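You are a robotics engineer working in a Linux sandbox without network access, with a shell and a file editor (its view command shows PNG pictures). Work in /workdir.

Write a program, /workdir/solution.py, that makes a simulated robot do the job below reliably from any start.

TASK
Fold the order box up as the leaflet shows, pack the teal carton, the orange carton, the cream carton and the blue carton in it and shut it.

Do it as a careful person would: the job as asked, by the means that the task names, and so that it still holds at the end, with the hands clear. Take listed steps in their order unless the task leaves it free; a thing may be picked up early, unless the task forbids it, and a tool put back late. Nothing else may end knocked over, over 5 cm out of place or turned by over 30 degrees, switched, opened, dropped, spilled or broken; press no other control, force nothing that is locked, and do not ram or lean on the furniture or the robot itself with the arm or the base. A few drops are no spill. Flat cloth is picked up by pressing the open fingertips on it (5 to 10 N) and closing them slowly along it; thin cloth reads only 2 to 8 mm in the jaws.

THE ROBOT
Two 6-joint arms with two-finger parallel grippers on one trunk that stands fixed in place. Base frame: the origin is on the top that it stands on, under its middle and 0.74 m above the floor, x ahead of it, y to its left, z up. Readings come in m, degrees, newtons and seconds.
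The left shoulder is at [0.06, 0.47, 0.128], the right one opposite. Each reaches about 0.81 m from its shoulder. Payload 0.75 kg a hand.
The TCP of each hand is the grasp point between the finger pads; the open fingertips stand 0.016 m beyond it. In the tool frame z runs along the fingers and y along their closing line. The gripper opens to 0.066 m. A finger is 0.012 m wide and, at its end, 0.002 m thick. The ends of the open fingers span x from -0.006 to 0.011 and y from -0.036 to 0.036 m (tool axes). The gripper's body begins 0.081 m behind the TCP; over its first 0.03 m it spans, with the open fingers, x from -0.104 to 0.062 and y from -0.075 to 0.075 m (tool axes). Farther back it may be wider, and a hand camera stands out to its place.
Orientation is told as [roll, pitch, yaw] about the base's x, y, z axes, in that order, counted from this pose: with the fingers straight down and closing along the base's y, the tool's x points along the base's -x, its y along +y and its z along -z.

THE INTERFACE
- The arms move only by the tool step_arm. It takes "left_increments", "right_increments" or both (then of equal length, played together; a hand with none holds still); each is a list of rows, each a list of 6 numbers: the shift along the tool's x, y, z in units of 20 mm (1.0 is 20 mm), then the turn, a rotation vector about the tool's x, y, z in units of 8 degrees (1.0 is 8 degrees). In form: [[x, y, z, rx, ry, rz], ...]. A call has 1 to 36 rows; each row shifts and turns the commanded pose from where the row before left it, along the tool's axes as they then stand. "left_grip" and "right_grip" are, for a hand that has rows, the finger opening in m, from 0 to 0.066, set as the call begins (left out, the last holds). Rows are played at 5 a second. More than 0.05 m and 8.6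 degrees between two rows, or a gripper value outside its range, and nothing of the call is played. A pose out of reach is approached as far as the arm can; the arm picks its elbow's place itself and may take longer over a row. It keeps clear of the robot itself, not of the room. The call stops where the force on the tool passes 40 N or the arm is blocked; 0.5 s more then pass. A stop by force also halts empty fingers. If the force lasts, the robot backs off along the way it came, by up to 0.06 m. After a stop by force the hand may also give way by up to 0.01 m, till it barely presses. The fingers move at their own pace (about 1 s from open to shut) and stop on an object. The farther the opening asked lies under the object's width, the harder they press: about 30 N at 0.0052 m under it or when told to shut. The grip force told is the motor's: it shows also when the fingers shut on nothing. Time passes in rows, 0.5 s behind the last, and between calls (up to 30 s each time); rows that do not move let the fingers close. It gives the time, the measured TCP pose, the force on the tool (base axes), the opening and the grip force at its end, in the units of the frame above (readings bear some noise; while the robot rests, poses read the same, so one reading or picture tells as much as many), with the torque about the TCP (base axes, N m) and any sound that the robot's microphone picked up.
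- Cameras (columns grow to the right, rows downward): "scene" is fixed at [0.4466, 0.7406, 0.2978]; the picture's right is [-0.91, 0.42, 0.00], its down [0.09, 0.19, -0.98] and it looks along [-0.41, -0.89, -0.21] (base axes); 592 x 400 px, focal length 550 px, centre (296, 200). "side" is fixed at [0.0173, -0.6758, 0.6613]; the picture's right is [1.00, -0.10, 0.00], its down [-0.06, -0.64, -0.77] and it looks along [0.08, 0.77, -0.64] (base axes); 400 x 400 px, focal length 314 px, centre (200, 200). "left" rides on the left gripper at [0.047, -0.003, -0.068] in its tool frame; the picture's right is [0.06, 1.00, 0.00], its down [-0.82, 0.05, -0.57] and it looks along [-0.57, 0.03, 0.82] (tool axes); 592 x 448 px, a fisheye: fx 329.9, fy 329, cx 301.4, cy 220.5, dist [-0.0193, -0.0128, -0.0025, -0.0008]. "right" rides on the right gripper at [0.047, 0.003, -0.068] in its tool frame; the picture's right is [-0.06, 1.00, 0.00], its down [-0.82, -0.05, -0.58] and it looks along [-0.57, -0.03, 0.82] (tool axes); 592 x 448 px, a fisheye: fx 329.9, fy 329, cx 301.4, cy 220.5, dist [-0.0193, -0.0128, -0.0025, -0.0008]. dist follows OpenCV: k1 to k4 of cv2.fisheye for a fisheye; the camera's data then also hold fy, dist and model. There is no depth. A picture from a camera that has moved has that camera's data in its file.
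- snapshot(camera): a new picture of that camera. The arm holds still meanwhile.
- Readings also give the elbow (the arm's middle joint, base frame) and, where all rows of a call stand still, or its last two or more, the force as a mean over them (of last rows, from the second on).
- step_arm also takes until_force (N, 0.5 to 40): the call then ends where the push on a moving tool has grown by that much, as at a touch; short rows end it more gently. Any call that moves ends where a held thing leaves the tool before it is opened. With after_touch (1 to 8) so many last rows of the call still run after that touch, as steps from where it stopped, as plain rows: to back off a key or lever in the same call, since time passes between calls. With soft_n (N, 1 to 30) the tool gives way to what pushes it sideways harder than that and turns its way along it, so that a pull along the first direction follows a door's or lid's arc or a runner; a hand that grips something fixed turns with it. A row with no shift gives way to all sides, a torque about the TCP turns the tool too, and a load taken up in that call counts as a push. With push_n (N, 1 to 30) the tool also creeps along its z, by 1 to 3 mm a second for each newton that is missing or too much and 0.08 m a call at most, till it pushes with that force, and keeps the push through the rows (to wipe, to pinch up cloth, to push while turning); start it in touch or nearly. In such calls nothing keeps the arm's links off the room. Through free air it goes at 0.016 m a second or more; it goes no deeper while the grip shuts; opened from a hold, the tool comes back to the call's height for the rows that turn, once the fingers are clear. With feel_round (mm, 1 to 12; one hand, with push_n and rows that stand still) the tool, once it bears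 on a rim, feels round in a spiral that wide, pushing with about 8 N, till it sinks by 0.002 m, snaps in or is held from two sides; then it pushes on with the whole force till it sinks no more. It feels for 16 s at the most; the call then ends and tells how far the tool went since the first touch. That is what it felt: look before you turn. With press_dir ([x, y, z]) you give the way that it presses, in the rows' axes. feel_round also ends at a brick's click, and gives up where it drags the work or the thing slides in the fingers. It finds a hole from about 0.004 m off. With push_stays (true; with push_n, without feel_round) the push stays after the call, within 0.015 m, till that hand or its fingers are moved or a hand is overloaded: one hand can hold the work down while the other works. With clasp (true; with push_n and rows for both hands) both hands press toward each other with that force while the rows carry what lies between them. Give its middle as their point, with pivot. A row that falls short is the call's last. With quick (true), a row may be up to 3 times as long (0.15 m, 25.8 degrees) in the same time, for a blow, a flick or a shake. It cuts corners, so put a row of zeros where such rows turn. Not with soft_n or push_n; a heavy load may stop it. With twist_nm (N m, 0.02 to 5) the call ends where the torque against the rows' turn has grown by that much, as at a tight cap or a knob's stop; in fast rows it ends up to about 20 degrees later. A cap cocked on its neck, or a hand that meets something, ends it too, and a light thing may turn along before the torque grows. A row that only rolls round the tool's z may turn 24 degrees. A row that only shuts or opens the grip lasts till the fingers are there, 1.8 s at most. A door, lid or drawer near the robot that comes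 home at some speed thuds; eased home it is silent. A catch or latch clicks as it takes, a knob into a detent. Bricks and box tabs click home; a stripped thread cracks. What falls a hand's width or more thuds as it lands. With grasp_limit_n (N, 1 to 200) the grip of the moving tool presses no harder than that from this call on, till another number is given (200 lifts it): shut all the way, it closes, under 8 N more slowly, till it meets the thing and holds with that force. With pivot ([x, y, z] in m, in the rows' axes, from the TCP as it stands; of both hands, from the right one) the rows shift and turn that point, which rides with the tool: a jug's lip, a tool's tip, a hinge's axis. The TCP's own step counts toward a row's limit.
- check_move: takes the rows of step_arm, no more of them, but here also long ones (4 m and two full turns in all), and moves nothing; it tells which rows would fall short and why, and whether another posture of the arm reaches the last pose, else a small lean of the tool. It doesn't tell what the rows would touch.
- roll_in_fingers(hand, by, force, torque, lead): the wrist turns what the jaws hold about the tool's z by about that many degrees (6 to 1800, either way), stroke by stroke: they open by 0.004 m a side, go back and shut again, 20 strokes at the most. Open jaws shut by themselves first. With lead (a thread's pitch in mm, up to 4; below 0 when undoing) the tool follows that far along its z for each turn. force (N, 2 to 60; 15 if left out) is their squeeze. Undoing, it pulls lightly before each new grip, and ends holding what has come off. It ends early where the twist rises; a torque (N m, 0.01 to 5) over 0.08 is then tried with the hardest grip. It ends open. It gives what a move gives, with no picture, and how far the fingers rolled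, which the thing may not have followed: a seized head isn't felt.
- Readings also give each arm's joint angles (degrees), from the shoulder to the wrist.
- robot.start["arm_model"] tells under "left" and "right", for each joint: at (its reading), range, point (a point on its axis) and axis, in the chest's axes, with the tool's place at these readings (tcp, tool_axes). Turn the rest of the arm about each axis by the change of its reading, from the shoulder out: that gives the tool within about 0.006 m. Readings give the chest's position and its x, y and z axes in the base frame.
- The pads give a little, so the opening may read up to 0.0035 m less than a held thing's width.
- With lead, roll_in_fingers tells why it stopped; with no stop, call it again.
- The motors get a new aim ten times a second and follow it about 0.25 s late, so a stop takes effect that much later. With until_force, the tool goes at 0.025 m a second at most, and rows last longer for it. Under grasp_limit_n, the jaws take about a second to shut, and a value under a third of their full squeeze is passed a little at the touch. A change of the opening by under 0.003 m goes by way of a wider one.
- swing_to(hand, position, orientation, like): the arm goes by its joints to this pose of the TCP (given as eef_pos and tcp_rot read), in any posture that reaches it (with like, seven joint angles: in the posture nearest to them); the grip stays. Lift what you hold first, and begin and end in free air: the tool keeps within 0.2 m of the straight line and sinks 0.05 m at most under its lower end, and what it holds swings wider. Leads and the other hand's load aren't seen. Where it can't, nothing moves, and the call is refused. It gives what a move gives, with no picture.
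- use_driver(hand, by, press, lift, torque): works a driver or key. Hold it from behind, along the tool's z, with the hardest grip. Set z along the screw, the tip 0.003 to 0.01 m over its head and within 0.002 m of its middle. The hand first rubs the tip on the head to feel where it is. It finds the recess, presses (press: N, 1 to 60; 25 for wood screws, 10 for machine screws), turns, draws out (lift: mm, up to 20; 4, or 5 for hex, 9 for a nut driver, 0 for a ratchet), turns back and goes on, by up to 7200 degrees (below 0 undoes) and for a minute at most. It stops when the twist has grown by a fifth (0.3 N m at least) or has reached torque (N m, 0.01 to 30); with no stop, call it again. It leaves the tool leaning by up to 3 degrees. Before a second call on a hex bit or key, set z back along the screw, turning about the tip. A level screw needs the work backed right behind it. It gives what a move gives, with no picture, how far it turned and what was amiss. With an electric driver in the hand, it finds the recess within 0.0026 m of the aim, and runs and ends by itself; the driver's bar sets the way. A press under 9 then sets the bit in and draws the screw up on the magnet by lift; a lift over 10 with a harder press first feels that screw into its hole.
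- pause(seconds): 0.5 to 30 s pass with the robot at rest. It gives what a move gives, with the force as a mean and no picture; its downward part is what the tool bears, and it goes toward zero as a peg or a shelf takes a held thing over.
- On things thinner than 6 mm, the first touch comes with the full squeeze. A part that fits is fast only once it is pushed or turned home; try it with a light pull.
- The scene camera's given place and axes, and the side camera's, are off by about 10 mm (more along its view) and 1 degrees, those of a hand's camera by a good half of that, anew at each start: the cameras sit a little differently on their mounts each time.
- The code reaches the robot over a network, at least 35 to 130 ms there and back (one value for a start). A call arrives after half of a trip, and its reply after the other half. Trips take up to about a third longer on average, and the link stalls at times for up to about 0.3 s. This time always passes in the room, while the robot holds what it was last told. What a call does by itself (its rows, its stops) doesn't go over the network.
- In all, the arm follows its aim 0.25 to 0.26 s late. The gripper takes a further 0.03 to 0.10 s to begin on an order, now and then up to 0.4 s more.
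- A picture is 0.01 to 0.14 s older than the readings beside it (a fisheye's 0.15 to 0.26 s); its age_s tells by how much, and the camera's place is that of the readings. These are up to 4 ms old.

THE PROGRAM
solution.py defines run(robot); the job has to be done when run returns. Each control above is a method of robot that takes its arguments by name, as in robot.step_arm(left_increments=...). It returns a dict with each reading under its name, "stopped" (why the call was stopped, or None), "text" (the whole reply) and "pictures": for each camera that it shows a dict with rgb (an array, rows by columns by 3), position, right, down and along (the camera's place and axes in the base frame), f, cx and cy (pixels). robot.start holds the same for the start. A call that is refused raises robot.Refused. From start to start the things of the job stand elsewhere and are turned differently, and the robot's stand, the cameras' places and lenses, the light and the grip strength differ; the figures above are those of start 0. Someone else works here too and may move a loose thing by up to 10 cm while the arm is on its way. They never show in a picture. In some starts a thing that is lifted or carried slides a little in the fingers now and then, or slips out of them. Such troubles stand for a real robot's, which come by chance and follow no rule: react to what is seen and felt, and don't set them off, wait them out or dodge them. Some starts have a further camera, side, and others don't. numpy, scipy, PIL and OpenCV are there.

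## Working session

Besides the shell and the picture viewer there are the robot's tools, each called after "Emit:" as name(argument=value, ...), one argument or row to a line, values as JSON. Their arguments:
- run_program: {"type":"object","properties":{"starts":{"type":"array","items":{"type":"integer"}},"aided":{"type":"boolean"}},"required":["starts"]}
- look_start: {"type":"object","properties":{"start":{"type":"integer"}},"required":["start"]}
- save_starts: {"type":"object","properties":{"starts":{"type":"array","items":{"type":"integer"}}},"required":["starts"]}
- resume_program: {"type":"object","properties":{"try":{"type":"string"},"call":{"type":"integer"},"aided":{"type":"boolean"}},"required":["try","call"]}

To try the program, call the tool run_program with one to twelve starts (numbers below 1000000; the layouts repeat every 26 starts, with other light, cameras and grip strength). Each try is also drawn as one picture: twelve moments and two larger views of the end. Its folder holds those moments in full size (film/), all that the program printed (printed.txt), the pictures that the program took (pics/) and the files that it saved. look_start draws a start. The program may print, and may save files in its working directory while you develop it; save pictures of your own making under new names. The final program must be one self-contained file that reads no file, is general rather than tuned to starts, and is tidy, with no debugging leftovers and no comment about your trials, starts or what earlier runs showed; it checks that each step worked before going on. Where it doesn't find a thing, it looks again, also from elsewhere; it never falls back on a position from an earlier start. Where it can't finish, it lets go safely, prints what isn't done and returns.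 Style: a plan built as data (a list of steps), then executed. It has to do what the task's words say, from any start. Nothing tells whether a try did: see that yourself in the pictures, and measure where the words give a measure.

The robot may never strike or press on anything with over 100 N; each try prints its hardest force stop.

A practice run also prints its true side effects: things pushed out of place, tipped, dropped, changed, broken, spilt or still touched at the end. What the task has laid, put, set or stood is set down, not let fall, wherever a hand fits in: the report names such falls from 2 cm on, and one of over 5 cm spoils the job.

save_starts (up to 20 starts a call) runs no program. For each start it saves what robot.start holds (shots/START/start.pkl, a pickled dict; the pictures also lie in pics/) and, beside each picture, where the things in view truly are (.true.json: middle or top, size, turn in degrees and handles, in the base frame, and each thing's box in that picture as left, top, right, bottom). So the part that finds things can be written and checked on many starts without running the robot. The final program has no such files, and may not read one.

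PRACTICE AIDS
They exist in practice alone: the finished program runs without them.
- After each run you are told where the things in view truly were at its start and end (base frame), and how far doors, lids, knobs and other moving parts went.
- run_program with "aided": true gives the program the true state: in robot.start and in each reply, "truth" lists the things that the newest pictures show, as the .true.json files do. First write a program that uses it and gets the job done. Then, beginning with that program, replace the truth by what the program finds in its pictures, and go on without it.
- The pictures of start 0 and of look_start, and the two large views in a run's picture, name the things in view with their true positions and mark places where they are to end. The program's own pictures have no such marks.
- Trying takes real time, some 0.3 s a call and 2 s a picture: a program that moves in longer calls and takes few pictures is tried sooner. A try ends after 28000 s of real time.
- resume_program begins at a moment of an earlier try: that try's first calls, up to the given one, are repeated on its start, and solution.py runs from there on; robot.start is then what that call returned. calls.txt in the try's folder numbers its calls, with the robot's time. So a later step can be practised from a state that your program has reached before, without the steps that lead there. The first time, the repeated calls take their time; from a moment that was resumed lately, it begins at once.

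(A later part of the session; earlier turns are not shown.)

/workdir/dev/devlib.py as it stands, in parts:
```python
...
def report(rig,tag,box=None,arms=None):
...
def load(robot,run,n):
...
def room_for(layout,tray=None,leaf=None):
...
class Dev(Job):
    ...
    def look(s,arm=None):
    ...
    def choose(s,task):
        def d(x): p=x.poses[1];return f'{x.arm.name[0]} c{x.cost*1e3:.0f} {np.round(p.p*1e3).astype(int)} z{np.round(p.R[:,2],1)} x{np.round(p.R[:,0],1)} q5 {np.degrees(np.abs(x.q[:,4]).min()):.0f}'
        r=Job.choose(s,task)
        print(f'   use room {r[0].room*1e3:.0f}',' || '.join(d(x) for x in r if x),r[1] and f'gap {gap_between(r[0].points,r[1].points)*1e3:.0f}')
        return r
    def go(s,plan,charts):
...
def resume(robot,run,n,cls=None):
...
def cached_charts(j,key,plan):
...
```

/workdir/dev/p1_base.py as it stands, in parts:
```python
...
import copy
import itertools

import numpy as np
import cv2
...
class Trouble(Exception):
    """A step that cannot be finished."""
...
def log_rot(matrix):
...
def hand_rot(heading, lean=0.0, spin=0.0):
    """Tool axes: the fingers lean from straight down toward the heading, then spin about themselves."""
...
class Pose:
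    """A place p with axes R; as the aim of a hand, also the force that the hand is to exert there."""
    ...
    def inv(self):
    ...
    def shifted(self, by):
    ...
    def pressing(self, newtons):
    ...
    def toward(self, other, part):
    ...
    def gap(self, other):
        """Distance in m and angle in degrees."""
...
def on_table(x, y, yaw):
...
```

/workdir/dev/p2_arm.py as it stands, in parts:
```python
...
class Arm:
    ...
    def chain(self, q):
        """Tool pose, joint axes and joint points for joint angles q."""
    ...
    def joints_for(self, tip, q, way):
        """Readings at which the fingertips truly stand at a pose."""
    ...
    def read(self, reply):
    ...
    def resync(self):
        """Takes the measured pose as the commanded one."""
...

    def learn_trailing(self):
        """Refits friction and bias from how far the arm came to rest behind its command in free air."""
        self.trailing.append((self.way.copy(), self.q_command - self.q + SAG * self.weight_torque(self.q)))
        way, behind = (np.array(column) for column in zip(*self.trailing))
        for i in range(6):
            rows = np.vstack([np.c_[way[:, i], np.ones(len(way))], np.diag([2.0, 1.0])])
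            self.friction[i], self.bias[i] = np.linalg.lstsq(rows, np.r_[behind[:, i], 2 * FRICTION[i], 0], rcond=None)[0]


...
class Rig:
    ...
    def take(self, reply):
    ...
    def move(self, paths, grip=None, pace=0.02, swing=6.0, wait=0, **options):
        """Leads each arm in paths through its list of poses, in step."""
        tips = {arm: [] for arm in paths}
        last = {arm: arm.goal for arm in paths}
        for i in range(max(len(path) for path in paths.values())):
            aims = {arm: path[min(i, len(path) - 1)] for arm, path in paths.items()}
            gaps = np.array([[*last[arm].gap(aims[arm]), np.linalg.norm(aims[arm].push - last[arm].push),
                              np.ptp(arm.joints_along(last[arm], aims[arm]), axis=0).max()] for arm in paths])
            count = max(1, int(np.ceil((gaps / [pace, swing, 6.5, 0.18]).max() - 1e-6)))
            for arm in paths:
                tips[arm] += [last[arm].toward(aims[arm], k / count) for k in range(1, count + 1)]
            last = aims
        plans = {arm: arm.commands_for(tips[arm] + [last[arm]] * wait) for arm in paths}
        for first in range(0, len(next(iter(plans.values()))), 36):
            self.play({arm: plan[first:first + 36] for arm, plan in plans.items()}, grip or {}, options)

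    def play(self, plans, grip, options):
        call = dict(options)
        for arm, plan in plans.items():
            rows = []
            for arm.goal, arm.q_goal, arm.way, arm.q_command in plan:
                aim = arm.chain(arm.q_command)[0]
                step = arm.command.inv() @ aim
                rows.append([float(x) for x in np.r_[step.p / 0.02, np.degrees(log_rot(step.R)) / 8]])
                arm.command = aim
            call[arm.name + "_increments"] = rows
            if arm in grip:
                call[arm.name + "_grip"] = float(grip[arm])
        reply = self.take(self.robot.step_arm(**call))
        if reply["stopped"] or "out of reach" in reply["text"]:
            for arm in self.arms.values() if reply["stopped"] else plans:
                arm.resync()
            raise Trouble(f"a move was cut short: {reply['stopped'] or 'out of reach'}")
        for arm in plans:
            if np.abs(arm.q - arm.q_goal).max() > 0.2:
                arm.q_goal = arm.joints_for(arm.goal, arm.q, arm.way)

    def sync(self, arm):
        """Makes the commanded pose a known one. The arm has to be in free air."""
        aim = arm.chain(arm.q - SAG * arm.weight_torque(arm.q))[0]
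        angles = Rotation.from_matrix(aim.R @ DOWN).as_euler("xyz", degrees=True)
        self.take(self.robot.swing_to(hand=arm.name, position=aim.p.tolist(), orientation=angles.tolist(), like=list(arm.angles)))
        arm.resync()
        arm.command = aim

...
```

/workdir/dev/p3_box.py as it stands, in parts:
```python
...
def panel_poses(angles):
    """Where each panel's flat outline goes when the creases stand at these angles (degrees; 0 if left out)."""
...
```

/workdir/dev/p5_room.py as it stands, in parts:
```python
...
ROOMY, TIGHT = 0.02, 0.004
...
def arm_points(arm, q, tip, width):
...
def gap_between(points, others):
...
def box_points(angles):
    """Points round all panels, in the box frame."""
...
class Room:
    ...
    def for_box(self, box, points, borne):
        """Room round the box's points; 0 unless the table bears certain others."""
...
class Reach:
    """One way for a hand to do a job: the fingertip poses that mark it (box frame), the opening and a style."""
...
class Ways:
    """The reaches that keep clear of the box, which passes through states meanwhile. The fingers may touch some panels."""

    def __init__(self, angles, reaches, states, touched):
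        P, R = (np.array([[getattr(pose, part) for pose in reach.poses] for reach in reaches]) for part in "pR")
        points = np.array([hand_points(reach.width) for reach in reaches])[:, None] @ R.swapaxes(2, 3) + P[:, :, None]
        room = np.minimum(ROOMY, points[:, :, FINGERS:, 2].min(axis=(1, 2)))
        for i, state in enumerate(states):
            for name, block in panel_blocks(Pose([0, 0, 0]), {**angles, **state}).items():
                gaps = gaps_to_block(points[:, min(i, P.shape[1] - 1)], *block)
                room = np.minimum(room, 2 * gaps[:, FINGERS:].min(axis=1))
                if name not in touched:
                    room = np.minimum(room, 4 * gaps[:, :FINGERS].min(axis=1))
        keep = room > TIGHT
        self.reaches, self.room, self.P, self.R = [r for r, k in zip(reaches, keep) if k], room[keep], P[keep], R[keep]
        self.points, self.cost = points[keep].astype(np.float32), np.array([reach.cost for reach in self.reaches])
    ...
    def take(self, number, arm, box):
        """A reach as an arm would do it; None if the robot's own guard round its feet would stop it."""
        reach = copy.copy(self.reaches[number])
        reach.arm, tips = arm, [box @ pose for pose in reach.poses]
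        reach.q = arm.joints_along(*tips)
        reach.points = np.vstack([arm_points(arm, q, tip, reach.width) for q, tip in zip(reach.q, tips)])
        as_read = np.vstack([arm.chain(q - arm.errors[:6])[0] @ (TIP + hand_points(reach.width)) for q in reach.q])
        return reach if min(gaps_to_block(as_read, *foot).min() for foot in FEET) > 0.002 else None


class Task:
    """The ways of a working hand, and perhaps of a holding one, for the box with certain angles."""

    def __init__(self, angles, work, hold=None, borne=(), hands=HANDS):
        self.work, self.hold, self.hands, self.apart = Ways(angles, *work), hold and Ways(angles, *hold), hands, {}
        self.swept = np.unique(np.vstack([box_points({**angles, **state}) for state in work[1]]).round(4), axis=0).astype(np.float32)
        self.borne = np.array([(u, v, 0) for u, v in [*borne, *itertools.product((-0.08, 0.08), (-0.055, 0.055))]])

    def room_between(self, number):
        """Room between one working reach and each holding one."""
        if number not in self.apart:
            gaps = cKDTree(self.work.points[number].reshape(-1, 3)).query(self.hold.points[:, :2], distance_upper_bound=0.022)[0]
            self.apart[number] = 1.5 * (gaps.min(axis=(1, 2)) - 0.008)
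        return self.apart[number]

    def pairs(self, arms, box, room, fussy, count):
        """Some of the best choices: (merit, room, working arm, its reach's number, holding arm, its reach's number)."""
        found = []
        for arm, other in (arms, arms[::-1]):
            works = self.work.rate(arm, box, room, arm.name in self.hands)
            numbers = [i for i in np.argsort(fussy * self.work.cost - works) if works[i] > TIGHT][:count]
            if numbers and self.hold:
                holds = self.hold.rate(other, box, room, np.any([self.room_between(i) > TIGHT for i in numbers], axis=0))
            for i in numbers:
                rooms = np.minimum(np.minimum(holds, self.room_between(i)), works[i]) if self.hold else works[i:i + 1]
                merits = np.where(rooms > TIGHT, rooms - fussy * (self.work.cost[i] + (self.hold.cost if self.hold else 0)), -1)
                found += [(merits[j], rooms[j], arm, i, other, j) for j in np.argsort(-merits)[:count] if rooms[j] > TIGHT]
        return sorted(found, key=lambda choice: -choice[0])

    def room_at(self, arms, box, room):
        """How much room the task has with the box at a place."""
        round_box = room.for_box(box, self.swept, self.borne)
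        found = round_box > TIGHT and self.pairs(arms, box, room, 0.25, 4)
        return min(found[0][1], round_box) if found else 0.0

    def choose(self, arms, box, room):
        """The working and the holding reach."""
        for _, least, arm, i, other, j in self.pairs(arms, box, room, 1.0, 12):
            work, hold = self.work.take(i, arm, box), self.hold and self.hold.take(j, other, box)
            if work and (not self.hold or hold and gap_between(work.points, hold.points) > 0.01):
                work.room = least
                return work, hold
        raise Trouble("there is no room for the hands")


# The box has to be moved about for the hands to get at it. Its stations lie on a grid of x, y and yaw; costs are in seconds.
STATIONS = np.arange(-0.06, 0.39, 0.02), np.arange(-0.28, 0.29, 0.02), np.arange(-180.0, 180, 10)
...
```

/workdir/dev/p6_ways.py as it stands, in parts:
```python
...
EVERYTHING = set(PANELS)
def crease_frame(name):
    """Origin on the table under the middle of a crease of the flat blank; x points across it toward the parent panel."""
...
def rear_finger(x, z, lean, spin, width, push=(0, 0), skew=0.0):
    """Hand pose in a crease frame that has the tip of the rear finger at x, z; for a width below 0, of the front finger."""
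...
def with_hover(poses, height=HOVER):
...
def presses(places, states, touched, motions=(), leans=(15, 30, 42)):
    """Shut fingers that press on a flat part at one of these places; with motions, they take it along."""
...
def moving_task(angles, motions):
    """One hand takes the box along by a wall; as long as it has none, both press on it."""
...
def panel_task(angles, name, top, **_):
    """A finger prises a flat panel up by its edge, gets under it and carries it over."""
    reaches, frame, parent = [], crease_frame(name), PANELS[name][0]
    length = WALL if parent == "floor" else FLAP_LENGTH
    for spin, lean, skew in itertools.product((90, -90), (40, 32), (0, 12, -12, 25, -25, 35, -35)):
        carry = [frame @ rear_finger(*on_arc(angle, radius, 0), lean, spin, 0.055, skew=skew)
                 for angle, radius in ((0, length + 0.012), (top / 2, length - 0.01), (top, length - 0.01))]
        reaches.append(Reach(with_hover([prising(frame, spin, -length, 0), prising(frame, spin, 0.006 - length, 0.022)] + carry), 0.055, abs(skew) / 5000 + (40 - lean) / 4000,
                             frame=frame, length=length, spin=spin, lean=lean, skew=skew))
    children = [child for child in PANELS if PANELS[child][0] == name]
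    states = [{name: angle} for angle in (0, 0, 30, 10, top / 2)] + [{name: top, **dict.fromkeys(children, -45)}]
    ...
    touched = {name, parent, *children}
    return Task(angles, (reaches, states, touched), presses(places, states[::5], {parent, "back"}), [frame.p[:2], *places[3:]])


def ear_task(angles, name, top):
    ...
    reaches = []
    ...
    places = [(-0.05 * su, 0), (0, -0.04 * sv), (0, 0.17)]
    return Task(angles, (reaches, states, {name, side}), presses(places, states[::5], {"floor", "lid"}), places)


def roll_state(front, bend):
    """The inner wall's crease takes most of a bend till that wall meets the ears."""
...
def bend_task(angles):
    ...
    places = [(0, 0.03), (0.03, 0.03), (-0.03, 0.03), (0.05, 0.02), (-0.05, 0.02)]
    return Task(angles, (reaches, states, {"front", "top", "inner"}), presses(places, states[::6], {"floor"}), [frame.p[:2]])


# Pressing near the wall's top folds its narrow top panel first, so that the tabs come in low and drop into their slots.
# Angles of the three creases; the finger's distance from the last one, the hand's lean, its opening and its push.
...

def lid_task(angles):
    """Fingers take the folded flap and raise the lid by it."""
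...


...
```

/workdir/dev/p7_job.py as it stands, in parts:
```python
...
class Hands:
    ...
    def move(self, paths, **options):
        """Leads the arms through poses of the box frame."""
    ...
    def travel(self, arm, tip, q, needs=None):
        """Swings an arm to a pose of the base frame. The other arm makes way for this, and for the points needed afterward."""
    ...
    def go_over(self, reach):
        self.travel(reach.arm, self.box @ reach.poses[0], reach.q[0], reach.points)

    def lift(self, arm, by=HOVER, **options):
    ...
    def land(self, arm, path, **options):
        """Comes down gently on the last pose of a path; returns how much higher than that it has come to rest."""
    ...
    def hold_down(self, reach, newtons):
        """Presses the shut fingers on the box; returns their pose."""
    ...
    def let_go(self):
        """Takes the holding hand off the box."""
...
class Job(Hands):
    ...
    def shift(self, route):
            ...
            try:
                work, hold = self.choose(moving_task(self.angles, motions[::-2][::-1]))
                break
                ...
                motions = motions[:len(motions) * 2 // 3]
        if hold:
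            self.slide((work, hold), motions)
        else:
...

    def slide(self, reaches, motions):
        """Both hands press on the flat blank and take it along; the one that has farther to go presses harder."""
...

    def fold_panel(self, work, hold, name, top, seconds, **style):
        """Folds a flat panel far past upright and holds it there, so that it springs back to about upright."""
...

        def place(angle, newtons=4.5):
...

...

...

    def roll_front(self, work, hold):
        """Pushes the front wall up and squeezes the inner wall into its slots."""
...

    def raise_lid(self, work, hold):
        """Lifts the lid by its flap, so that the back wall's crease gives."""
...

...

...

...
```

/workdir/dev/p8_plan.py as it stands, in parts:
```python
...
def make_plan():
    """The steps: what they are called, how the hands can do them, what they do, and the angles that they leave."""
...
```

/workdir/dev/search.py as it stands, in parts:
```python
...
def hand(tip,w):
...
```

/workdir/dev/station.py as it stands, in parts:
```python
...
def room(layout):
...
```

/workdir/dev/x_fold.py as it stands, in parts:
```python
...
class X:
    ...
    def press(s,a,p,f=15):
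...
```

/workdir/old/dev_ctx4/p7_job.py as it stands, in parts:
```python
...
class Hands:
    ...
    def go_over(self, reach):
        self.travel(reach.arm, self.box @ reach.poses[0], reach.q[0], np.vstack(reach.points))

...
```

```bash
cd /workdir && python3 - <<'E'
import pickle,numpy as np
np.set_printoptions(precision=2,suppress=True,linewidth=200)
L=pickle.load(open('runs/043_start24/log.pkl','rb'))
for n,d in L[-4:]:
    for k,v in d.items(): print(n,k,v['F'],np.degrees(v['qc']-v['q']),v['w'],v['g'],v['e']*1e3)
E
cut -c1-250 runs/043_start24/printed.txt | head -9
```

```text
177 left [-6.6  6.2  8.7] [ 0.89  0.51 -0.56 -0.39 -0.21  0.45] 0.0322 0.1 [1.58 3.1  1.67]
177 right [ 1.9  6.8 17.6] [ 0.13  1.82  1.35 -0.26  1.69  0.28] 0.0 22.3 [-1.81  1.25 -0.87]
178 left [-4.3  5.5  7.2] [ 0.65  0.44 -0.62 -0.18  0.05  0.4 ] 0.0283 0.1 [1.44 2.27 0.96]
178 right [ 1.   6.  17.2] [ 0.13  1.82  1.35 -0.26  1.69  0.28] 0.0 23.0 [-1.81  1.25 -0.87]
179 left [-6.1  5.4  3.9] [ 0.49 -0.15 -0.3  -0.07 -0.4   0.75] 0.0237 1.2 [2.14 0.54 1.8 ]
179 right [ 2.5  4.7 17.9] [ 0.11  1.82  1.33 -0.19  1.66  0.15] 0.0 23.3 [-1.97  1.09 -1.06]
180 left [-0.7 -0.2  0.3] [ 0.96  0.69 -0.44 -1.69 -0.62  1.8 ] 0.02 3.3 [ 1.31 -1.63  7.86]
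180 right [-1.5 -3.9  1.9] [ 0.13  1.93  1.26 -0.17  1.62  0.15] 0.0 22.8 [-1.74  0.69 -0.41]
   use room 20 l c0 [   0 -184   34] z[ 0.   0.3 -0.9] x[ 1. -0. -0.] q5 53 || r c9 [  0 100   3] z[-0.  -0.5 -0.9] x[ 0.   0.9 -0.5] q5 33 gap 40
174 roll (42.65, 12.5, 27.1, 0.02, 20, 0.05, 0) l at[   1 -141   49] e[ 0.9 -2.1 -2.2] F[ 1 -2 -5] w49.7 g0.1 box [0.312, 0.191, 0.004] 161.0 t2 lbe=85 ls=87? lfe=86 bw=2 fw=40 wt=15 iw=34 rbe=85 rs=90? rfe=88
175 roll (60, 18, 38, 0.018, 20, 0.045, 0) l at[   0 -117   57] e[ 0.  -5.3 -2.6] F[ 2 -4 -4] w44.3 g0.1 box [0.312, 0.191, 0.002] 161.0 t0 lbe=85 ls=87? lfe=86 fw=60 wt=16 iw=34 rbe=85 rs=90? rfe=88
176 roll (88, 22, 42, 0.014, 15, 0.036, 2) l at[  0 -78  61] e[-0.2 -1.9  1.2] F[ 7 -4  4] w36.3 g0.0 box [0.312, 0.191, 0.002] 161.0 t0 lbe=85 ls=87 lfe=90 fw=90 wt=19 iw=36 rbe=85 rs=90? rfe=90
177 roll (90, 50, 42, 0.014, 10, 0.032, 6) l at[ -1 -71  54] e[-0.5 -3.4  1.7] F[ 8 -4  9] w32.2 g0.1 box [0.312, 0.191, 0.002] 161.0 t0 lbe=85 ls=87 lfe=90 fw=91 wt=37 iw=50 rbe=85 rs=90? rfe=90
178 roll (90, 62, 52, 0.016, 6, 0.028, 6) l at[ -1 -67  47] e[-0.6 -2.6  1. ] F[ 6 -4  7] w28.3 g0.1 box [0.312, 0.191, 0.002] 161.0 t0 lbe=85 ls=88 lfe=90 fw=90 wt=63 iw=50 rbe=85 rs=90? rfe=90
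179 roll (90, 60, 80, 0.022, 3, 0.023, 2) l at[ -2 -63  38] e[-1.9 -1.2  1.8] F[ 7 -3  4] w23.7 g1.2 box [0.312, 0.19, 0.002] 161.0 t0 lbe=85 ls=90 lfe=89 fw=87 wt=90 iw=42 rbe=85 rs=90? rfe=90
  !! 180 ['stopped in row 2 (left hand): the held thing left the tool; the commanded pose is now the measured one']
## 180 FAILED roll the inner wall into its slots a move was cut short: stopped in row 2 (left hand): the held thing left the tool; the commanded pose is now the measured one box [0.312, 0.19, 0.002] 161.0 t0 lbe=85 ls=90 lfe=90 fw=88 wt=94 iw=47 rbe=
```

```bash
cd /workdir && python3 - <<'E'
import re
s=open('dev/p2_arm.py').read()
old=s[s.index("    def play(self"):s.index("    def sync(self")]
new='''    def play(self, plans, grip, options):
        """Sends one call. A card that slips from between the fingers ends it early; the rest is then sent anew."""
        call, count = dict(options), max(arm.rows_to(plan[0][3]) for arm, plan in plans.items())
        for arm, plan in plans.items():
            first = arm.chain(plan[0][3])[0]
            aims = [arm.command.toward(first, k / count) for k in range(1, count)] + [arm.chain(row[3])[0] for row in plan]
            steps = [a.inv() @ b for a, b in zip([arm.command] + aims, aims)]
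            call[arm.name + "_increments"] = [np.r_[step.p / 0.02, np.degrees(log_rot(step.R)) / 8].tolist() for step in steps]
            arm.command, (arm.goal, arm.q_goal, arm.way, arm.q_command) = aims[-1], plan[-1]
            if arm in grip:
                call[arm.name + "_grip"] = float(grip[arm])
        reply = self.take(self.robot.step_arm(**call))
        slipped = re.search(r"row (\\d+).*held thing left", reply["stopped"] or "")
        if slipped:
            rest = {arm: plan[min(max(int(slipped[1]) - count, 0), len(plan) - 1):] for arm, plan in plans.items()}
            for arm in self.arms.values():
                arm.command = arm.reading
                rest.setdefault(arm, [(arm.goal, arm.q_goal, arm.way, arm.q_command)] * max(map(len, rest.values())))
            return self.play(rest, grip, options)
        if reply["stopped"] or "out of reach" in reply["text"]:
            for arm in self.arms.values() if reply["stopped"] else plans:
                arm.resync()
            raise Trouble(f"a move was cut short: {reply['stopped'] or 'out of reach'}")
        for arm in plans:
            if np.abs(arm.q - arm.q_goal).max() > 0.2:
                arm.q_goal = arm.joints_for(arm.goal, arm.q, arm.way)

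'''
s=s.replace(old,new)
s=s.replace('''    def learn_trailing(self):''','''    def rows_to(self, q):
        """How many rows it takes to bring the command to these joint angles."""
        return int((self.command.gap(self.chain(q)[0]) / np.array([0.049, 8.5])).max()) + 1

    def learn_trailing(self):''')
s=s.replace("len(next(iter(plans.values()))), 36):","len(next(iter(plans.values()))), 34):").replace("plan[first:first + 36]","plan[first:first + 34]")
open('dev/p2_arm.py','w').write(s)
s=open('dev/p1_base.py').read()
s=s.replace("import itertools\n","import itertools\nimport re\n")
open('dev/p1_base.py','w').write(s)
s=open('solution.py').read()
s=re.sub(r"R2=.*","R2=[(24,12,30,.035,20,.05,0),(60,18,38,.036,20,.05,0),(88,22,42,.036,18,.05,0),(90,34,60,.036,10,.047,0),(90,42,72,.035,5,.042,0),(90,45,90,.034,2,.035,0),(90,48,107,.032,0,.025,0),(90,55,120,.03,0,.012,0)]",s,1)
open('solution.py','w').write(s)
E
```

```text
<stdin>:44: DeprecationWarning: 'count' is passed as positional argument
```

Emit:
resume_program(
  try="041_start24",
  call=167,
  aided=true,
)

```text
start 24: the program crashed; ended at 384 s after 24 calls; force stops 0; side effects: none; picture: runs/044_start24/film.png
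truly, at the start (base frame, m): order box middle [0.165, 0.116, 0.002], turned -100.0 degrees; teal carton middle [0.073, -0.147, 0.014], turned -93.0 degrees; order box inside top [0.167, 0.116, 0.003], turned -100.0 degrees; orange carton middle [0.064, -0.226, 0.013], turned -99.0 degrees; cream carton middle [0.165, -0.157, 0.013], turned -99.0 degrees; blue carton middle [0.156, -0.237, 0.014], turned -93.0 degrees; order box left back ear middle [0.28, 0.218, 0.002], turned to 0.0 degrees (shut 90.0, open 0.0); order box left lid wing middle [0.37, 0.191, 0.002], turned to 0.0 degrees (shut 90.0, open 0.0); order box left side middle [0.186, 0.235, 0.002], turned to 0.0 degrees (shut 90.0, open 0.0); order box left front ear middle [0.09, 0.252, 0.002], turned to -0.0 degrees (shut 90.0, open 0.0); order box lid middle [0.348, 0.084, 0.002], turned to 0.0 degrees (shut 90.0, open 0.0); order box back wall middle [0.259, 0.099, 0.002], turned to -0.0 degrees (shut 90.0, open 0.0)
truly, at the end (base frame, m): order box middle [0.312, 0.19, 0.002], turned 162.0 degrees; teal carton middle [0.073, -0.147, 0.014], turned -93.0 degrees; order box inside top [0.311, 0.189, 0.003], turned 162.0 degrees; orange carton middle [0.064, -0.226, 0.013], turned -99.0 degrees; cream carton middle [0.165, -0.157, 0.013], turned -99.0 degrees; blue carton middle [0.156, -0.237, 0.014], turned -93.0 degrees; order box inner wall middle [0.337, 0.266, 0.056], turned to 69.3 degrees (shut 90.0, open 0.0); order box wall top middle [0.344, 0.286, 0.043], turned to 32.9 degrees (shut 90.0, open 0.0); order box back wall middle [0.282, 0.099, 0.002], turned to -0.0 degrees (shut 90.0, open 0.0); order box front wall middle [0.339, 0.272, 0.021], turned to 52.1 degrees (shut 90.0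, open 0.0); order box left back ear middle [0.356, 0.101, 0.026], turned to 84.8 degrees (shut 90.0, open 0.0); order box right back ear middle [0.224, 0.145, 0.025], turned to 84.8 degrees (shut 90.0, open 0.0); order box left front ear middle [0.398, 0.235, 0.026], turned to 87.2 degrees (shut 90.0, open 0.0); order box right front ear middle [0.27, 0.277, 0.025], turned to 88.6 degrees (shut 90.0, open 0.0); order box lid middle [0.253, 0.013, 0.002], turned to 0.0 degrees (shut 90.0, open 0.0); order box left side middle [0.404, 0.159, 0.026], turned to 88.2 degrees (shut 90.0, open 0.0)
truly, parts that move: order box left back ear turns from 90 (shut) to 0 (open) degrees: 0 at the start, 0 to 84.8 on the way, 84.8 at the end; order box left lid wing turns from 90 (shut) to 0 (open) degrees: 0 at the start, 0 to 0.3 on the way, 0.3 at the end; order box left side turns from 90 (shut) to 0 (open) degrees: 0 at the start, 0 to 88.3 on the way, 88.2 at the end; order box left front ear turns from 90 (shut) to 0 (open) degrees: -0 at the start, -0 to 90.1 on the way, 87.2 at the end; order box lid turns from 90 (shut) to 0 (open) degrees: 0 at the start, 0 to 0.1 on the way, 0 at the end; order box back wall turns from 90 (shut) to 0 (open) degrees: -0 at the start, -0 to 0.3 on the way, -0 at the end; order box inner wall turns from 90 (shut) to 0 (open) degrees: 27.1 at the start, 27.1 to 127.3 on the way, 69.3 at the end; order box right back ear turns from 90 (shut) to 0 (open) degrees: 84.8 at the start, 84.8 to 84.8 on the way, 84.8 at the end
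rfe=90
181 roll (90, 55, 120, 0.03, 0, 0.012, 0) l at[ -1 -65  27] e[-0.9  2.9  2.7] F[-1  3 10] w13.8 g11.9 box [0.312, 0.19, 0.002] 162.0 t0 lbe=85 ls=88 lfe=90 fw=90 wt=38 iw=127 rbe=85 rs=90? rfe=90
182 home l at[ -1 -67  25] e[-0.9  0.8  0.8] F[-2  3  6] w9.1 g25.4 | r at[  4 101   5] e[ 2.9 -0.7 -0.9] F[ 0 -8 16] w0.0 g23.1 box [0.312, 0.19, 0.002] 162.0 t0 lbe=85 ls=88 lfe=90 fw=91 wt=52 iw=124 rbe=85 rs=90? rfe=90
183 tilt 0 10 l at[ -1 -67  24] e[-1.   0.4  0. ] F[-5  3 14] w8.1 g21.9 box [0.312, 0.19, 0.002] 162.0 t0 lbe=85 ls=88 lfe=90 fw=91 wt=58 iw=122 rbe=85 rs=90? rfe=90
184 tilt 0 18 l at[ -1 -67  24] e[-1.   0.4 -0.1] F[-2  2 22] w8.1 g22.3 box [0.312, 0.19, 0.002] 162.0 t0 lbe=85 ls=88 lfe=90 fw=90 wt=59 iw=120 rbe=85 rs=90? rfe=90
185 tilt 6 14 l at[ -1 -68  23] e[-0.9  2.8 -0.3] F[ 5 -2 15] w8.8 g24.6 box [0.312, 0.19, 0.002] 162.0 t0 lbe=85 ls=88 lfe=90 fw=90 wt=60 iw=120 rbe=85 rs=90? rfe=90
186 tilt 12 14 l at[ -1 -69  23] e[-0.8  4.7 -0.7] F[ 5 -2 12] w10.4 g29.9 box [0.312, 0.19, 0.002] 162.0 t0 lbe=85 ls=88 lfe=90 fw=90 wt=60 iw=119 rbe=85 rs=90? rfe=90
187 tilt 18 14 l at[ -1 -70  22] e[-1.   6.6 -1.5] F[ 6 -1 13] w13.3 g33.4 box [0.312, 0.19, 0.002] 162.0 t0 lbe=85 ls=88 lfe=90 fw=90 wt=60 iw=119 rbe=85 rs=90? rfe=90
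188 tilt 24 14 l at[ -1 -71  22] e[-1.2  8.3 -2.3] F[ 5 -1 12] w16.4 g32.8 box [0.312, 0.19, 0.002] 162.0 t0 lbe=85 ls=88 lfe=90 fw=90 wt=60 iw=119 rbe=85 rs=90? rfe=90
## 191 FAILED roll the inner wall into its slots the inner wall has not caught box [0.312, 0.19, 0.002] 162.0 t0 lbe=85 ls=88 lfe=87 fw=52 wt=33 iw=69 rbe=85 rs=90? rfe=89
STATE 191
Traceback (most recent call last):
  File "solution.py", line 36, in run
    script(j,7)
    ~~~~~~^^^^^
  File "solution.py", line 33, in script
    j.go(plan[first:last],charts[first:last])
    ~~~~^^^^^^^^^^^^^^^^^^^^^^^^^^^^^^^^^^^^^
  File "/workdir/dev/devlib.py", line 65, in go
    s.bring(chart);s.step=step.words;getattr(s,step.action)(*s.choose(chart.task),**step.settings);s.after(step);s.say(step.words);s.save()
                                     ~~~~~~~~~~~~~~~~~~~~~~^^^^^^^^^^^^^^^^^^^^^^^^^^^^^^^^^^^^^^^
  File "solution.py", line 30, in roll_front
    raise Trouble("the inner wall has not caught")
devlib.Trouble: the inner wall has not caught
```

```bash
cd /workdir && mkdir -p old/dev_ctx6 && cp dev/p*_*.py dev/devlib.py old/dev_ctx6/ && python3 - <<'E'
s=open('dev/p5_room.py').read()
old=s[s.index("class Task:"):s.index("# The box has to be moved about")]
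new='''class Task:
    """The ways of a working hand, and those of the other hand for each help that it gives, for the box with certain angles."""

    def __init__(self, angles, work, *helps, borne=(), hands=HANDS):
        self.work, self.helps, self.hands, self.apart = Ways(angles, *work), [Ways(angles, *ways) for ways in helps], hands, {}
        self.swept = np.unique(np.vstack([box_points({**angles, **state}) for state in work[1]]).round(4), axis=0).astype(np.float32)
        self.borne = np.array([(u, v, 0) for u, v in [*borne, *itertools.product((-0.08, 0.08), (-0.055, 0.055))]])

    def room_between(self, number, ways):
        """Room between one working reach and each helping one."""
        if (number, ways) not in self.apart:
            tree = cKDTree(self.work.points[number, ways.since:].reshape(-1, 3))
            self.apart[number, ways] = 1.5 * (tree.query(ways.points[:, :2], distance_upper_bound=0.022)[0].min(axis=(1, 2)) - 0.008)
        return self.apart[number, ways]

    def options(self, arms, box, room, fussy, count):
        """Some of the best choices: (merit, room, working arm, its reach's number, other arm, its best numbers for each help)."""
        found = []
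        for arm, other in (arms, arms[::-1]):
            works = self.work.rate(arm, box, room, arm.name in self.hands)
            numbers = [i for i in np.argsort(fussy * self.work.cost - works) if works[i] > TIGHT][:count]
            rates = [ways.rate(other, box, room, np.any([self.room_between(i, ways) > TIGHT for i in numbers], axis=0))
                     for ways in self.helps if numbers]
            for i in numbers:
                least, cost, ranks = works[i], self.work.cost[i], []
                for ways, rate in zip(self.helps, rates):
                    rooms = np.minimum(np.minimum(rate, self.room_between(i, ways)), works[i])
                    order = np.argsort(np.where(rooms > TIGHT, fussy * ways.cost - rooms, 1))[:count]
                    least, cost = min(least, rooms[order[0]]), cost + ways.cost[order[0]]
                    ranks.append(order[rooms[order] > TIGHT])
                if least > TIGHT:
                    found.append((least - fussy * cost, least, arm, i, other, ranks))
        return sorted(found, key=lambda choice: -choice[0])

    def room_at(self, arms, box, room):
        """How much room the task has with the box at a place."""
        round_box = room.for_box(box, self.swept, self.borne)
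        found = round_box > TIGHT and self.options(arms, box, room, 0.25, 4)
        return min(found[0][1], round_box) if found else 0.0

    def choose(self, arms, box, room):
        """The working reach and the helping ones."""
        for _, least, arm, i, other, ranks in self.options(arms, box, room, 1.0, 12):
            chosen = [self.work.take(i, arm, box)]
            for ways, numbers in zip(self.helps, ranks):
                helps = (ways.take(j, other, box) for j in numbers if chosen[0])
                chosen.append(next((reach for reach in helps if reach and
                                    gap_between(np.vstack(chosen[0].points[ways.since:]), np.vstack(reach.points)) > 0.01), None))
            if all(chosen):
                chosen[0].room = least
                return chosen
        raise Trouble("there is no room for the hands")


'''
s=s.replace(old,new)
s=s.replace('''    """The reaches that keep clear of the box, which passes through states meanwhile. The fingers may touch some panels."""

    def __init__(self, angles, reaches, states, touched):
''','''    """The reaches that keep clear of the box, which passes through states meanwhile. The fingers may touch some panels.

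    A help is given since a certain pose of the working hand."""

    def __init__(self, angles, reaches, states, touched, since=0):
        self.since = since
''')
s=s.replace("reach.points = np.vstack([arm_points(arm, q, tip, reach.width) for q, tip in zip(reach.q, tips)])","reach.points = [arm_points(arm, q, tip, reach.width) for q, tip in zip(reach.q, tips)]")
open('dev/p5_room.py','w').write(s)

s=open('dev/p6_ways.py').read()
s=s.replace("{parent, \"back\"}), [frame.p[:2], *places[3:]])","{parent, \"back\"}),\n                borne=[frame.p[:2], *places[3:]])")
s=s.replace('{"floor", "lid"}), places)','{"floor", "lid"}), borne=places)')
s=s.replace('states[::6], {"floor"}), [frame.p[:2]])','states[::6], {"floor"}), borne=[frame.p[:2]])')
old=s[s.index("# Pressing near the wall's top"):s.index("def lid_task")]
new='''# The narrow top panel stays half open during the roll, so that the tabs pass over the floor; then it is pressed down.
# Angles of the three creases; the finger's distance from the last one, the hand's lean and its opening.
ROLL = [(24, 12, 30, 0.035, 20, 0.05), (60, 18, 38, 0.036, 20, 0.05), (88, 22, 42, 0.036, 18, 0.05), (90, 34, 60, 0.036, 10, 0.047),
        (90, 42, 72, 0.035, 5, 0.042), (90, 45, 90, 0.034, 2, 0.035), (90, 48, 107, 0.033, 0, 0.025), (90, 55, 120, 0.032, 0, 0.012)]


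def rolling(u, spin, front, top, inner, distance, lean, width):
    """Hand pose with the front finger on the back of the inner wall."""
    frame = crease_frame("front")
    point = panel_poses({"front": front, "top": top, "inner": inner})["inner"] @ (PANELS["inner"][1] - [0, distance, CARD / 2])
    x, _, z = frame.inv() @ point
    return (frame @ rear_finger(x, z, lean, spin, -width)).shifted([u, 0, 0])


def roll_task(angles):
    """Fingers push the front wall up and roll the inner wall over the ears; the other hand then presses on its top."""
    reaches = [Reach(with_hover([rolling(u, spin, *ROLL[i]).shifted([0, -0.03 * (i == 0), 0]) for i in (0, 2, 4, 7)], 0.04), 0.05,
                     abs(u) / 20, u=u, spin=spin) for u in (0, 0.03, -0.03) for spin in (90, -90)]
    states = [dict(zip(("front", "top", "inner"), ROLL[i])) for i in (0, 0, 2, 4, 7)]
    tops = [Reach(with_hover([Pose([side * u, -0.066, 0.0545], hand_rot(90 + 90 * side + skew, lean, spin))], 0.03), 0.0,
                  (lean + abs(skew) / 2) / 8000)
            for side, u, skew, lean, spin in itertools.product((1, -1), (0.06, 0.078), (0, 25, -25, 45, -45), (0, 15, 28, 40), (90, -90))]
    return Task(angles, (reaches, states, {"front", "top", "inner", "floor"}),
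                presses([(0, 0.04), (0.035, 0.04), (-0.035, 0.04), (0, 0.1)], states[::2], {"floor", "back"}),
                (tops, states[-1:] * 2, EVERYTHING, -1))


'''
s=s.replace(old,new)
open('dev/p6_ways.py','w').write(s)

s=open('dev/p7_job.py').read()
s=s.replace("self.travel(reach.arm, self.box @ reach.poses[0], reach.q[0], reach.points)","self.travel(reach.arm, self.box @ reach.poses[0], reach.q[0], np.vstack(reach.points))")
s=s.replace("work, hold = self.choose(moving_task(self.angles, motions[::-2][::-1]))","work, *helps = self.choose(moving_task(self.angles, motions[::-2][::-1]))")
s=s.replace("""        if hold:
            self.slide((work, hold), motions)""","""        if helps:
            self.slide([work, *helps], motions)""")
old=s[s.index("    def roll_front"):s.index("    def raise_lid")]
new='''    def roll_front(self, work, hold, press):
        """Pushes the front wall up, rolls the inner wall over and holds it there while the other hand presses it home."""
        arm = work.arm
        self.hold_down(hold, 18)
        self.go_over(work)
        self.look(arm)

        def at(*stage):
            return rolling(work.u, work.spin, *stage)

        found = [self.angles[name] for name in ("front", "top", "inner")]
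        first = at(*found, *ROLL[0][3:])
        self.move({arm: [first.shifted([0, -0.024, 0.04]), first.shifted([0, -0.024, 0]), first]}, grip={arm: ROLL[0][5]}, pace=0.012)
        self.move({arm: [at(found[0] / 2 + 30, *found[1:], *ROLL[0][3:]), at(*ROLL[1]), at(*ROLL[2])]}, pace=0.008)
        for stage in ROLL[3:]:
            self.move({arm: [at(*stage)]}, grip={arm: stage[5]}, pace=0.007)
            report(self.rig, f'roll {stage}', self.box, [arm])
        home = at(90, 60, 120, 0.032, 0, 0.009)
        self.move({arm: [home] * 4}, grip={arm: 0.0}, grasp_limit_n=16)
        report(self.rig, 'home', self.box)
        self.angles.update({"front": 90, "top": 60, "inner": 120, "left side": 90, "right side": 90})
        self.let_go()
        self.holder = arm
        self.go_over(press)
        top = press.poses[1]
        top = top.shifted(UP * self.land(press.arm, [top]))
        report(self.rig, 'landed', self.box)
        for newtons in (8, 14, 20, 25, 30):
            self.move({press.arm: [top.shifted(UP * -0.0001 * newtons).pressing(newtons)], arm: [home.shifted(UP * -0.0001 * newtons).pressing(newtons / 4)]}, wait=1)
            report(self.rig, f'press {newtons}', self.box)
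        self.lift(press.arm)
        report(self.rig, 'lifted', self.box)
        self.move({arm: [home, home, home.shifted(UP * 0.07)]}, grip={arm: 0.035}, pace=0.015, grasp_limit_n=200)
        self.holder = None
        self.angles.update(roll_state(90, 180))
        self.look(arm)
        if self.angles["front"] < 80:
            raise Trouble("the inner wall has not caught")

'''
s=s.replace(old,new)
s=s.replace("def fold_panel(self, work, hold, name","def fold_panel(self, work, hold, name")
open('dev/p7_job.py','w').write(s)
s=open('dev/devlib.py').read()
s=s.replace(""",r[1] and f'gap {gap_between(r[0].points,r[1].points)*1e3:.0f}')""",")")
open('dev/devlib.py','w').write(s)
E
cat > solution.py <<'E'
import sys; sys.path.insert(0,'/workdir/dev')
import devlib; from devlib import *
def script(j,first=0,last=99):
    j.room=room_for('B',dict(centre=[.116,-.192],yaw=-96),.49);plan=make_plan();charts=cached_charts(j,24,plan)
    j.go(plan[first:last],charts[first:last])
def run(robot):
    j=resume(robot,'041_start24',167)
    script(j,7)
if __name__=='__main__':
    from fake import Dry
    j=Dry(24);j.box=on_table(.307,.19,162)
    for s in make_plan()[:7]: j.angles.update(s.result)
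    script(j,7)
E
OMP_NUM_THREADS=1 python3 solution.py 2>&1 | cut -c1-260
```

```text
   shift [307. 190.] 162 -> [260. 180.] 110 5
   use room 20 l c0 [-96   0  28] z[ 0.  0. -1.] x[0. 1. 0.] q5 64
   use room 19 l c2 [  30 -190   48] z[ 0.   0.3 -0.9] x[-1. -0. -0.] q5 54 || r c9 [  0 100   3] z[ 0.4 -0.3 -0.9] x[-0.5 -0.9 -0. ] q5 36 || r c7 [-78 -66  54] z[ 0.6 -0.3 -0.8] x[-0.4 -0.9 -0. ] q5 39
## 30 roll the inner wall into its slots t=49 cpu=99
   shift [260. 180.] 110 -> [340. 200.] 150 4
   use room 20 l c0 [  0 -68  25] z[ 0.  0. -1.] x[ 1. -0.  0.] q5 57
   use room 16 r c0 [-102  190    4] z[ 0.1  0.  -1. ] x[-0.  1. -0.] q5 74 || l c8 [ 18 190   3] z[-0.7  0.  -0.7] x[ 0.  1. -0.] q5 34
   over 5 150.40123369415193 0.03275870246891905 [-0.5 -0.6  0.5] 
   over 6 156.4012323991087 0.03262979274643622 [-0.5 -0.6  0.5] 
   over 10 162.4012323457655 0.032492412680428864 [-0.5 -0.6  0.5] 
## 50 fold the left wing up t=100 cpu=99
   use room 11 l c9 [102 190   4] z[-0.1  0.  -1. ] x[ 0. -1. -0.] q5 47 || r c8 [-18 190   3] z[ 0.7  0.  -0.7] x[-0.  1. -0.] q5 77
   over 5 150.40122991577218 0.032758700732183316 [ 0.2 -0.7  0.2] 
   over 6 156.4012315547486 0.032629792299225115 [ 0.2 -0.7  0.2] 
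   over 10 162.40123162685728 0.03249241223833796 [ 0.2 -0.7  0.2] 
## 64 fold the right wing up t=138 cpu=100
   use room 19 r c7 [  0 263   4] z[ 0.  -0.1 -1. ] x[-1.  0. -0.] q5 33 || l c8 [  0 143   3] z[ 0.   0.7 -0.7] x[-1.  0. -0.] q5 50
   over 5 150.40122916669685 0.03275869964024303 [-0.5 -0.6  0.5] 
   over 6 156.40123147759968 0.03262979195651601 [-0.5 -0.6  0.5] 
   over 10 162.40123154338517 0.032492411964161604 [-0.5 -0.6  0.5] 
## 80 fold the flap up t=180 cpu=100
   shift [340. 200.] 150 -> [320. 100.] 90 6
   use room 20 l c0 [  0 -68  25] z[ 0.  0. -1.] x[ 1. -0.  0.] q5 57
   use room 20 l c5 [  0 253  21] z[-0.3 -0.  -1. ] x[ 1.  -0.  -0.3] q5 35 || r c3 [0 0 3] z[ 0.5  0.  -0.9] x[0.9 0.  0.5] q5 43
## 95 raise the lid t=215 cpu=101
   use room 13 l c2 [  0 263  54] z[-0.3 -0.8 -0.5] x[ 0.2  0.5 -0.9] q5 52 || r c6 [-70 -68  25] z[ 0.7  0.  -0.7] x[ 0.7 -0.   0.7] q5 37
## 116 shut the lid t=255 cpu=101
```

Emit:
resume_program(
  try="041_start24",
  call=167,
  aided=true,
)

```text
start 24: the program crashed; ended at 403 s after 34 calls; force stops 0; side effects: none; picture: runs/045_start24/film.png
truly, at the start (base frame, m): order box middle [0.165, 0.116, 0.002], turned -100.0 degrees; teal carton middle [0.073, -0.147, 0.014], turned -93.0 degrees; order box inside top [0.167, 0.116, 0.003], turned -100.0 degrees; orange carton middle [0.064, -0.226, 0.013], turned -99.0 degrees; cream carton middle [0.165, -0.157, 0.013], turned -99.0 degrees; blue carton middle [0.156, -0.237, 0.014], turned -93.0 degrees; order box left back ear middle [0.28, 0.218, 0.002], turned to 0.0 degrees (shut 90.0, open 0.0); order box left lid wing middle [0.37, 0.191, 0.002], turned to 0.0 degrees (shut 90.0, open 0.0); order box left side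 middle [0.186, 0.235, 0.002], turned to 0.0 degrees (shut 90.0, open 0.0); order box left front ear middle [0.09, 0.252, 0.002], turned to -0.0 degrees (shut 90.0, open 0.0); order box lid middle [0.348, 0.084, 0.002], turned to 0.0 degrees (shut 90.0, open 0.0); order box back wall middle [0.259, 0.099, 0.002], turned to -0.0 degrees (shut 90.0, open 0.0)
truly, at the end (base frame, m): order box middle [0.264, 0.181, 0.002], turned 110.0 degrees; teal carton middle [0.073, -0.147, 0.014], turned -93.0 degrees; order box inside top [0.262, 0.181, 0.003], turned 110.0 degrees; orange carton middle [0.064, -0.226, 0.013], turned -99.0 degrees; cream carton middle [0.165, -0.157, 0.013], turned -99.0 degrees; blue carton middle [0.156, -0.237, 0.014], turned -93.0 degrees; order box inner wall middle [0.337, 0.208, 0.054], turned to 71.5 degrees (shut 90.0, open 0.0); order box wall top middle [0.359, 0.215, 0.043], turned to 38.3 degrees (shut 90.0, open 0.0); order box right front ear middle [0.306, 0.268, 0.025], turned to 88.6 degrees (shut 90.0, open 0.0); order box front wall middle [0.345, 0.21, 0.021], turned to 52.2 degrees (shut 90.0, open 0.0); order box left front ear middle [0.352, 0.141, 0.026], turned to 87.3 degrees (shut 90.0, open 0.0); order box left side middle [0.297, 0.09, 0.026], turned to 88.6 degrees (shut 90.0, open 0.0); order box right side middle [0.231, 0.272, 0.026], turned to 90.5 degrees (shut 90.0, open 0.0); order box left back ear middle [0.221, 0.091, 0.026], turned to 84.3 degrees (shut 90.0, open 0.0); order box right back ear middle [0.173, 0.222, 0.025], turned to 84.6 degrees (shut 90.0, open 0.0); order box back wall middle [0.173, 0.149, 0.002], turned to -0.1 degrees (shut 90.0, open 0.0)
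truly, parts that move: order box left back ear turns from 90 (shut) to 0 (open) degrees: 0 at the start, 0 to 84.8 on the way, 84.3 at the end; order box left lid wing turns from 90 (shut) to 0 (open) degrees: 0 at the start, 0 to 0.3 on the way, 0.3 at the end; order box left side turns from 90 (shut) to 0 (open) degrees: 0 at the start, 0 to 88.6 on the way, 88.6 at the end; order box left front ear turns from 90 (shut) to 0 (open) degrees: -0 at the start, -0 to 90.4 on the way, 87.3 at the end; order box lid turns from 90 (shut) to 0 (open) degrees: 0 at the start, 0 to 0.1 on the way, 0 at the end; order box back wall turns from 90 (shut) to 0 (open) degrees: -0 at the start, -0.3 to 0.2 on the way, -0.1 at the end; order box inner wall turns from 90 (shut) to 0 (open) degrees: 27.1 at the start, 27.1 to 125.1 on the way, 71.5 at the end; order box right back ear turns from 90 (shut) to 0 (open) degrees: 84.8 at the start, 84.6 to 84.8 on the way, 84.6 at the end
] 109.0 t1 lbe=85 ls=88 lfe=90 fw=91 wt=59 iw=121 rbe=85 rs=90 rfe=90
194 press 8 l at[ 27 -73  24] e[-3.1 -4.4  4.1] F[-2  0  3] w8.2 g17.9 | r at[-83 -72  54] e[-5.2 -6.2  0.5] F[-1  0 10] w0.0 g23.0 box [0.27, 0.184, 0.002] 109.0 t0 lbe=85 ls=88 lfe=90 fw=91 wt=59 iw=120 rbe=85 rs=90 rfe=90
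195 press 14 l at[ 27 -73  24] e[-3.  -4.3  3.9] F[-3  0  7] w8.2 g17.9 | r at[-83 -72  54] e[-5.1 -5.9  1.2] F[ 3 -4 13] w0.0 g22.9 box [0.27, 0.184, 0.002] 109.0 t0 lbe=85 ls=88 lfe=90 fw=90 wt=60 iw=120 rbe=85 rs=90 rfe=90
196 press 20 l at[ 27 -73  24] e[-3.  -4.2  4.5] F[-3 -2  6] w8.2 g17.8 | r at[-83 -71  54] e[-4.9 -5.3  1. ] F[ 6 -7 20] w0.0 g23.7 box [0.27, 0.184, 0.002] 109.0 t0 lbe=85 ls=88 lfe=90 fw=90 wt=60 iw=119 rbe=85 rs=90 rfe=90
197 press 25 l at[ 27 -73  23] e[-3.1 -4.2  4.6] F[-5 -3  7] w8.3 g18.5 | r at[-83 -71  53] e[-5.  -5.3  1.4] F[-6  7 22] w0.0 g22.7 box [0.27, 0.184, 0.002] 109.0 t0 lbe=85 ls=88 lfe=90 fw=90 wt=64 iw=116 rbe=85 rs=90 rfe=90
198 press 30 l at[ 27 -73  23] e[-3.2 -4.3  4.4] F[-4 -2  8] w8.5 g18.1 | r at[-83 -70  53] e[-4.8 -4.5  1. ] F[ 5 -6 30] w0.0 g23.0 box [0.27, 0.184, 0.002] 109.0 t0 lbe=85 ls=88 lfe=90 fw=90 wt=70 iw=110 rbe=85 rs=90 rfe=90
199 lifted l at[ 27 -73  22] e[-2.9 -4.1  4.2] F[-3 -2 10] w8.5 g18.4 | r at[-82 -71 108] e[-4.2 -4.7 -8.3] F[ 0 -1 -5] w0.0 g23.2 box [0.269, 0.184, 0.002] 109.0 t0 lbe=85 ls=88 lfe=90 fw=90 wt=72 iw=108 rbe=85 rs=90 rfe=90
## 201 FAILED roll the inner wall into its slots the inner wall has not caught box [0.264, 0.181, 0.002] 110.0 t0 lbe=84 ls=89 lfe=87 fw=52 wt=38 iw=72 rbe=85 rs=90 rfe=89
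STATE 201
Traceback (most recent call last):
  File "solution.py", line 8, in run
    script(j,7)
    ~~~~~~^^^^^
  File "solution.py", line 5, in script
    j.go(plan[first:last],charts[first:last])
    ~~~~^^^^^^^^^^^^^^^^^^^^^^^^^^^^^^^^^^^^^
  File "/workdir/dev/devlib.py", line 65, in go
    s.bring(chart);s.step=step.words;getattr(s,step.action)(*s.choose(chart.task),**step.settings);s.after(step);s.say(step.words);s.save()
                                     ~~~~~~~~~~~~~~~~~~~~~~^^^^^^^^^^^^^^^^^^^^^^^^^^^^^^^^^^^^^^^
  File "/workdir/dev/p7_job.py", line 319, in roll_front
    raise Trouble("the inner wall has not caught")
devlib.Trouble: the inner wall has not caught
```

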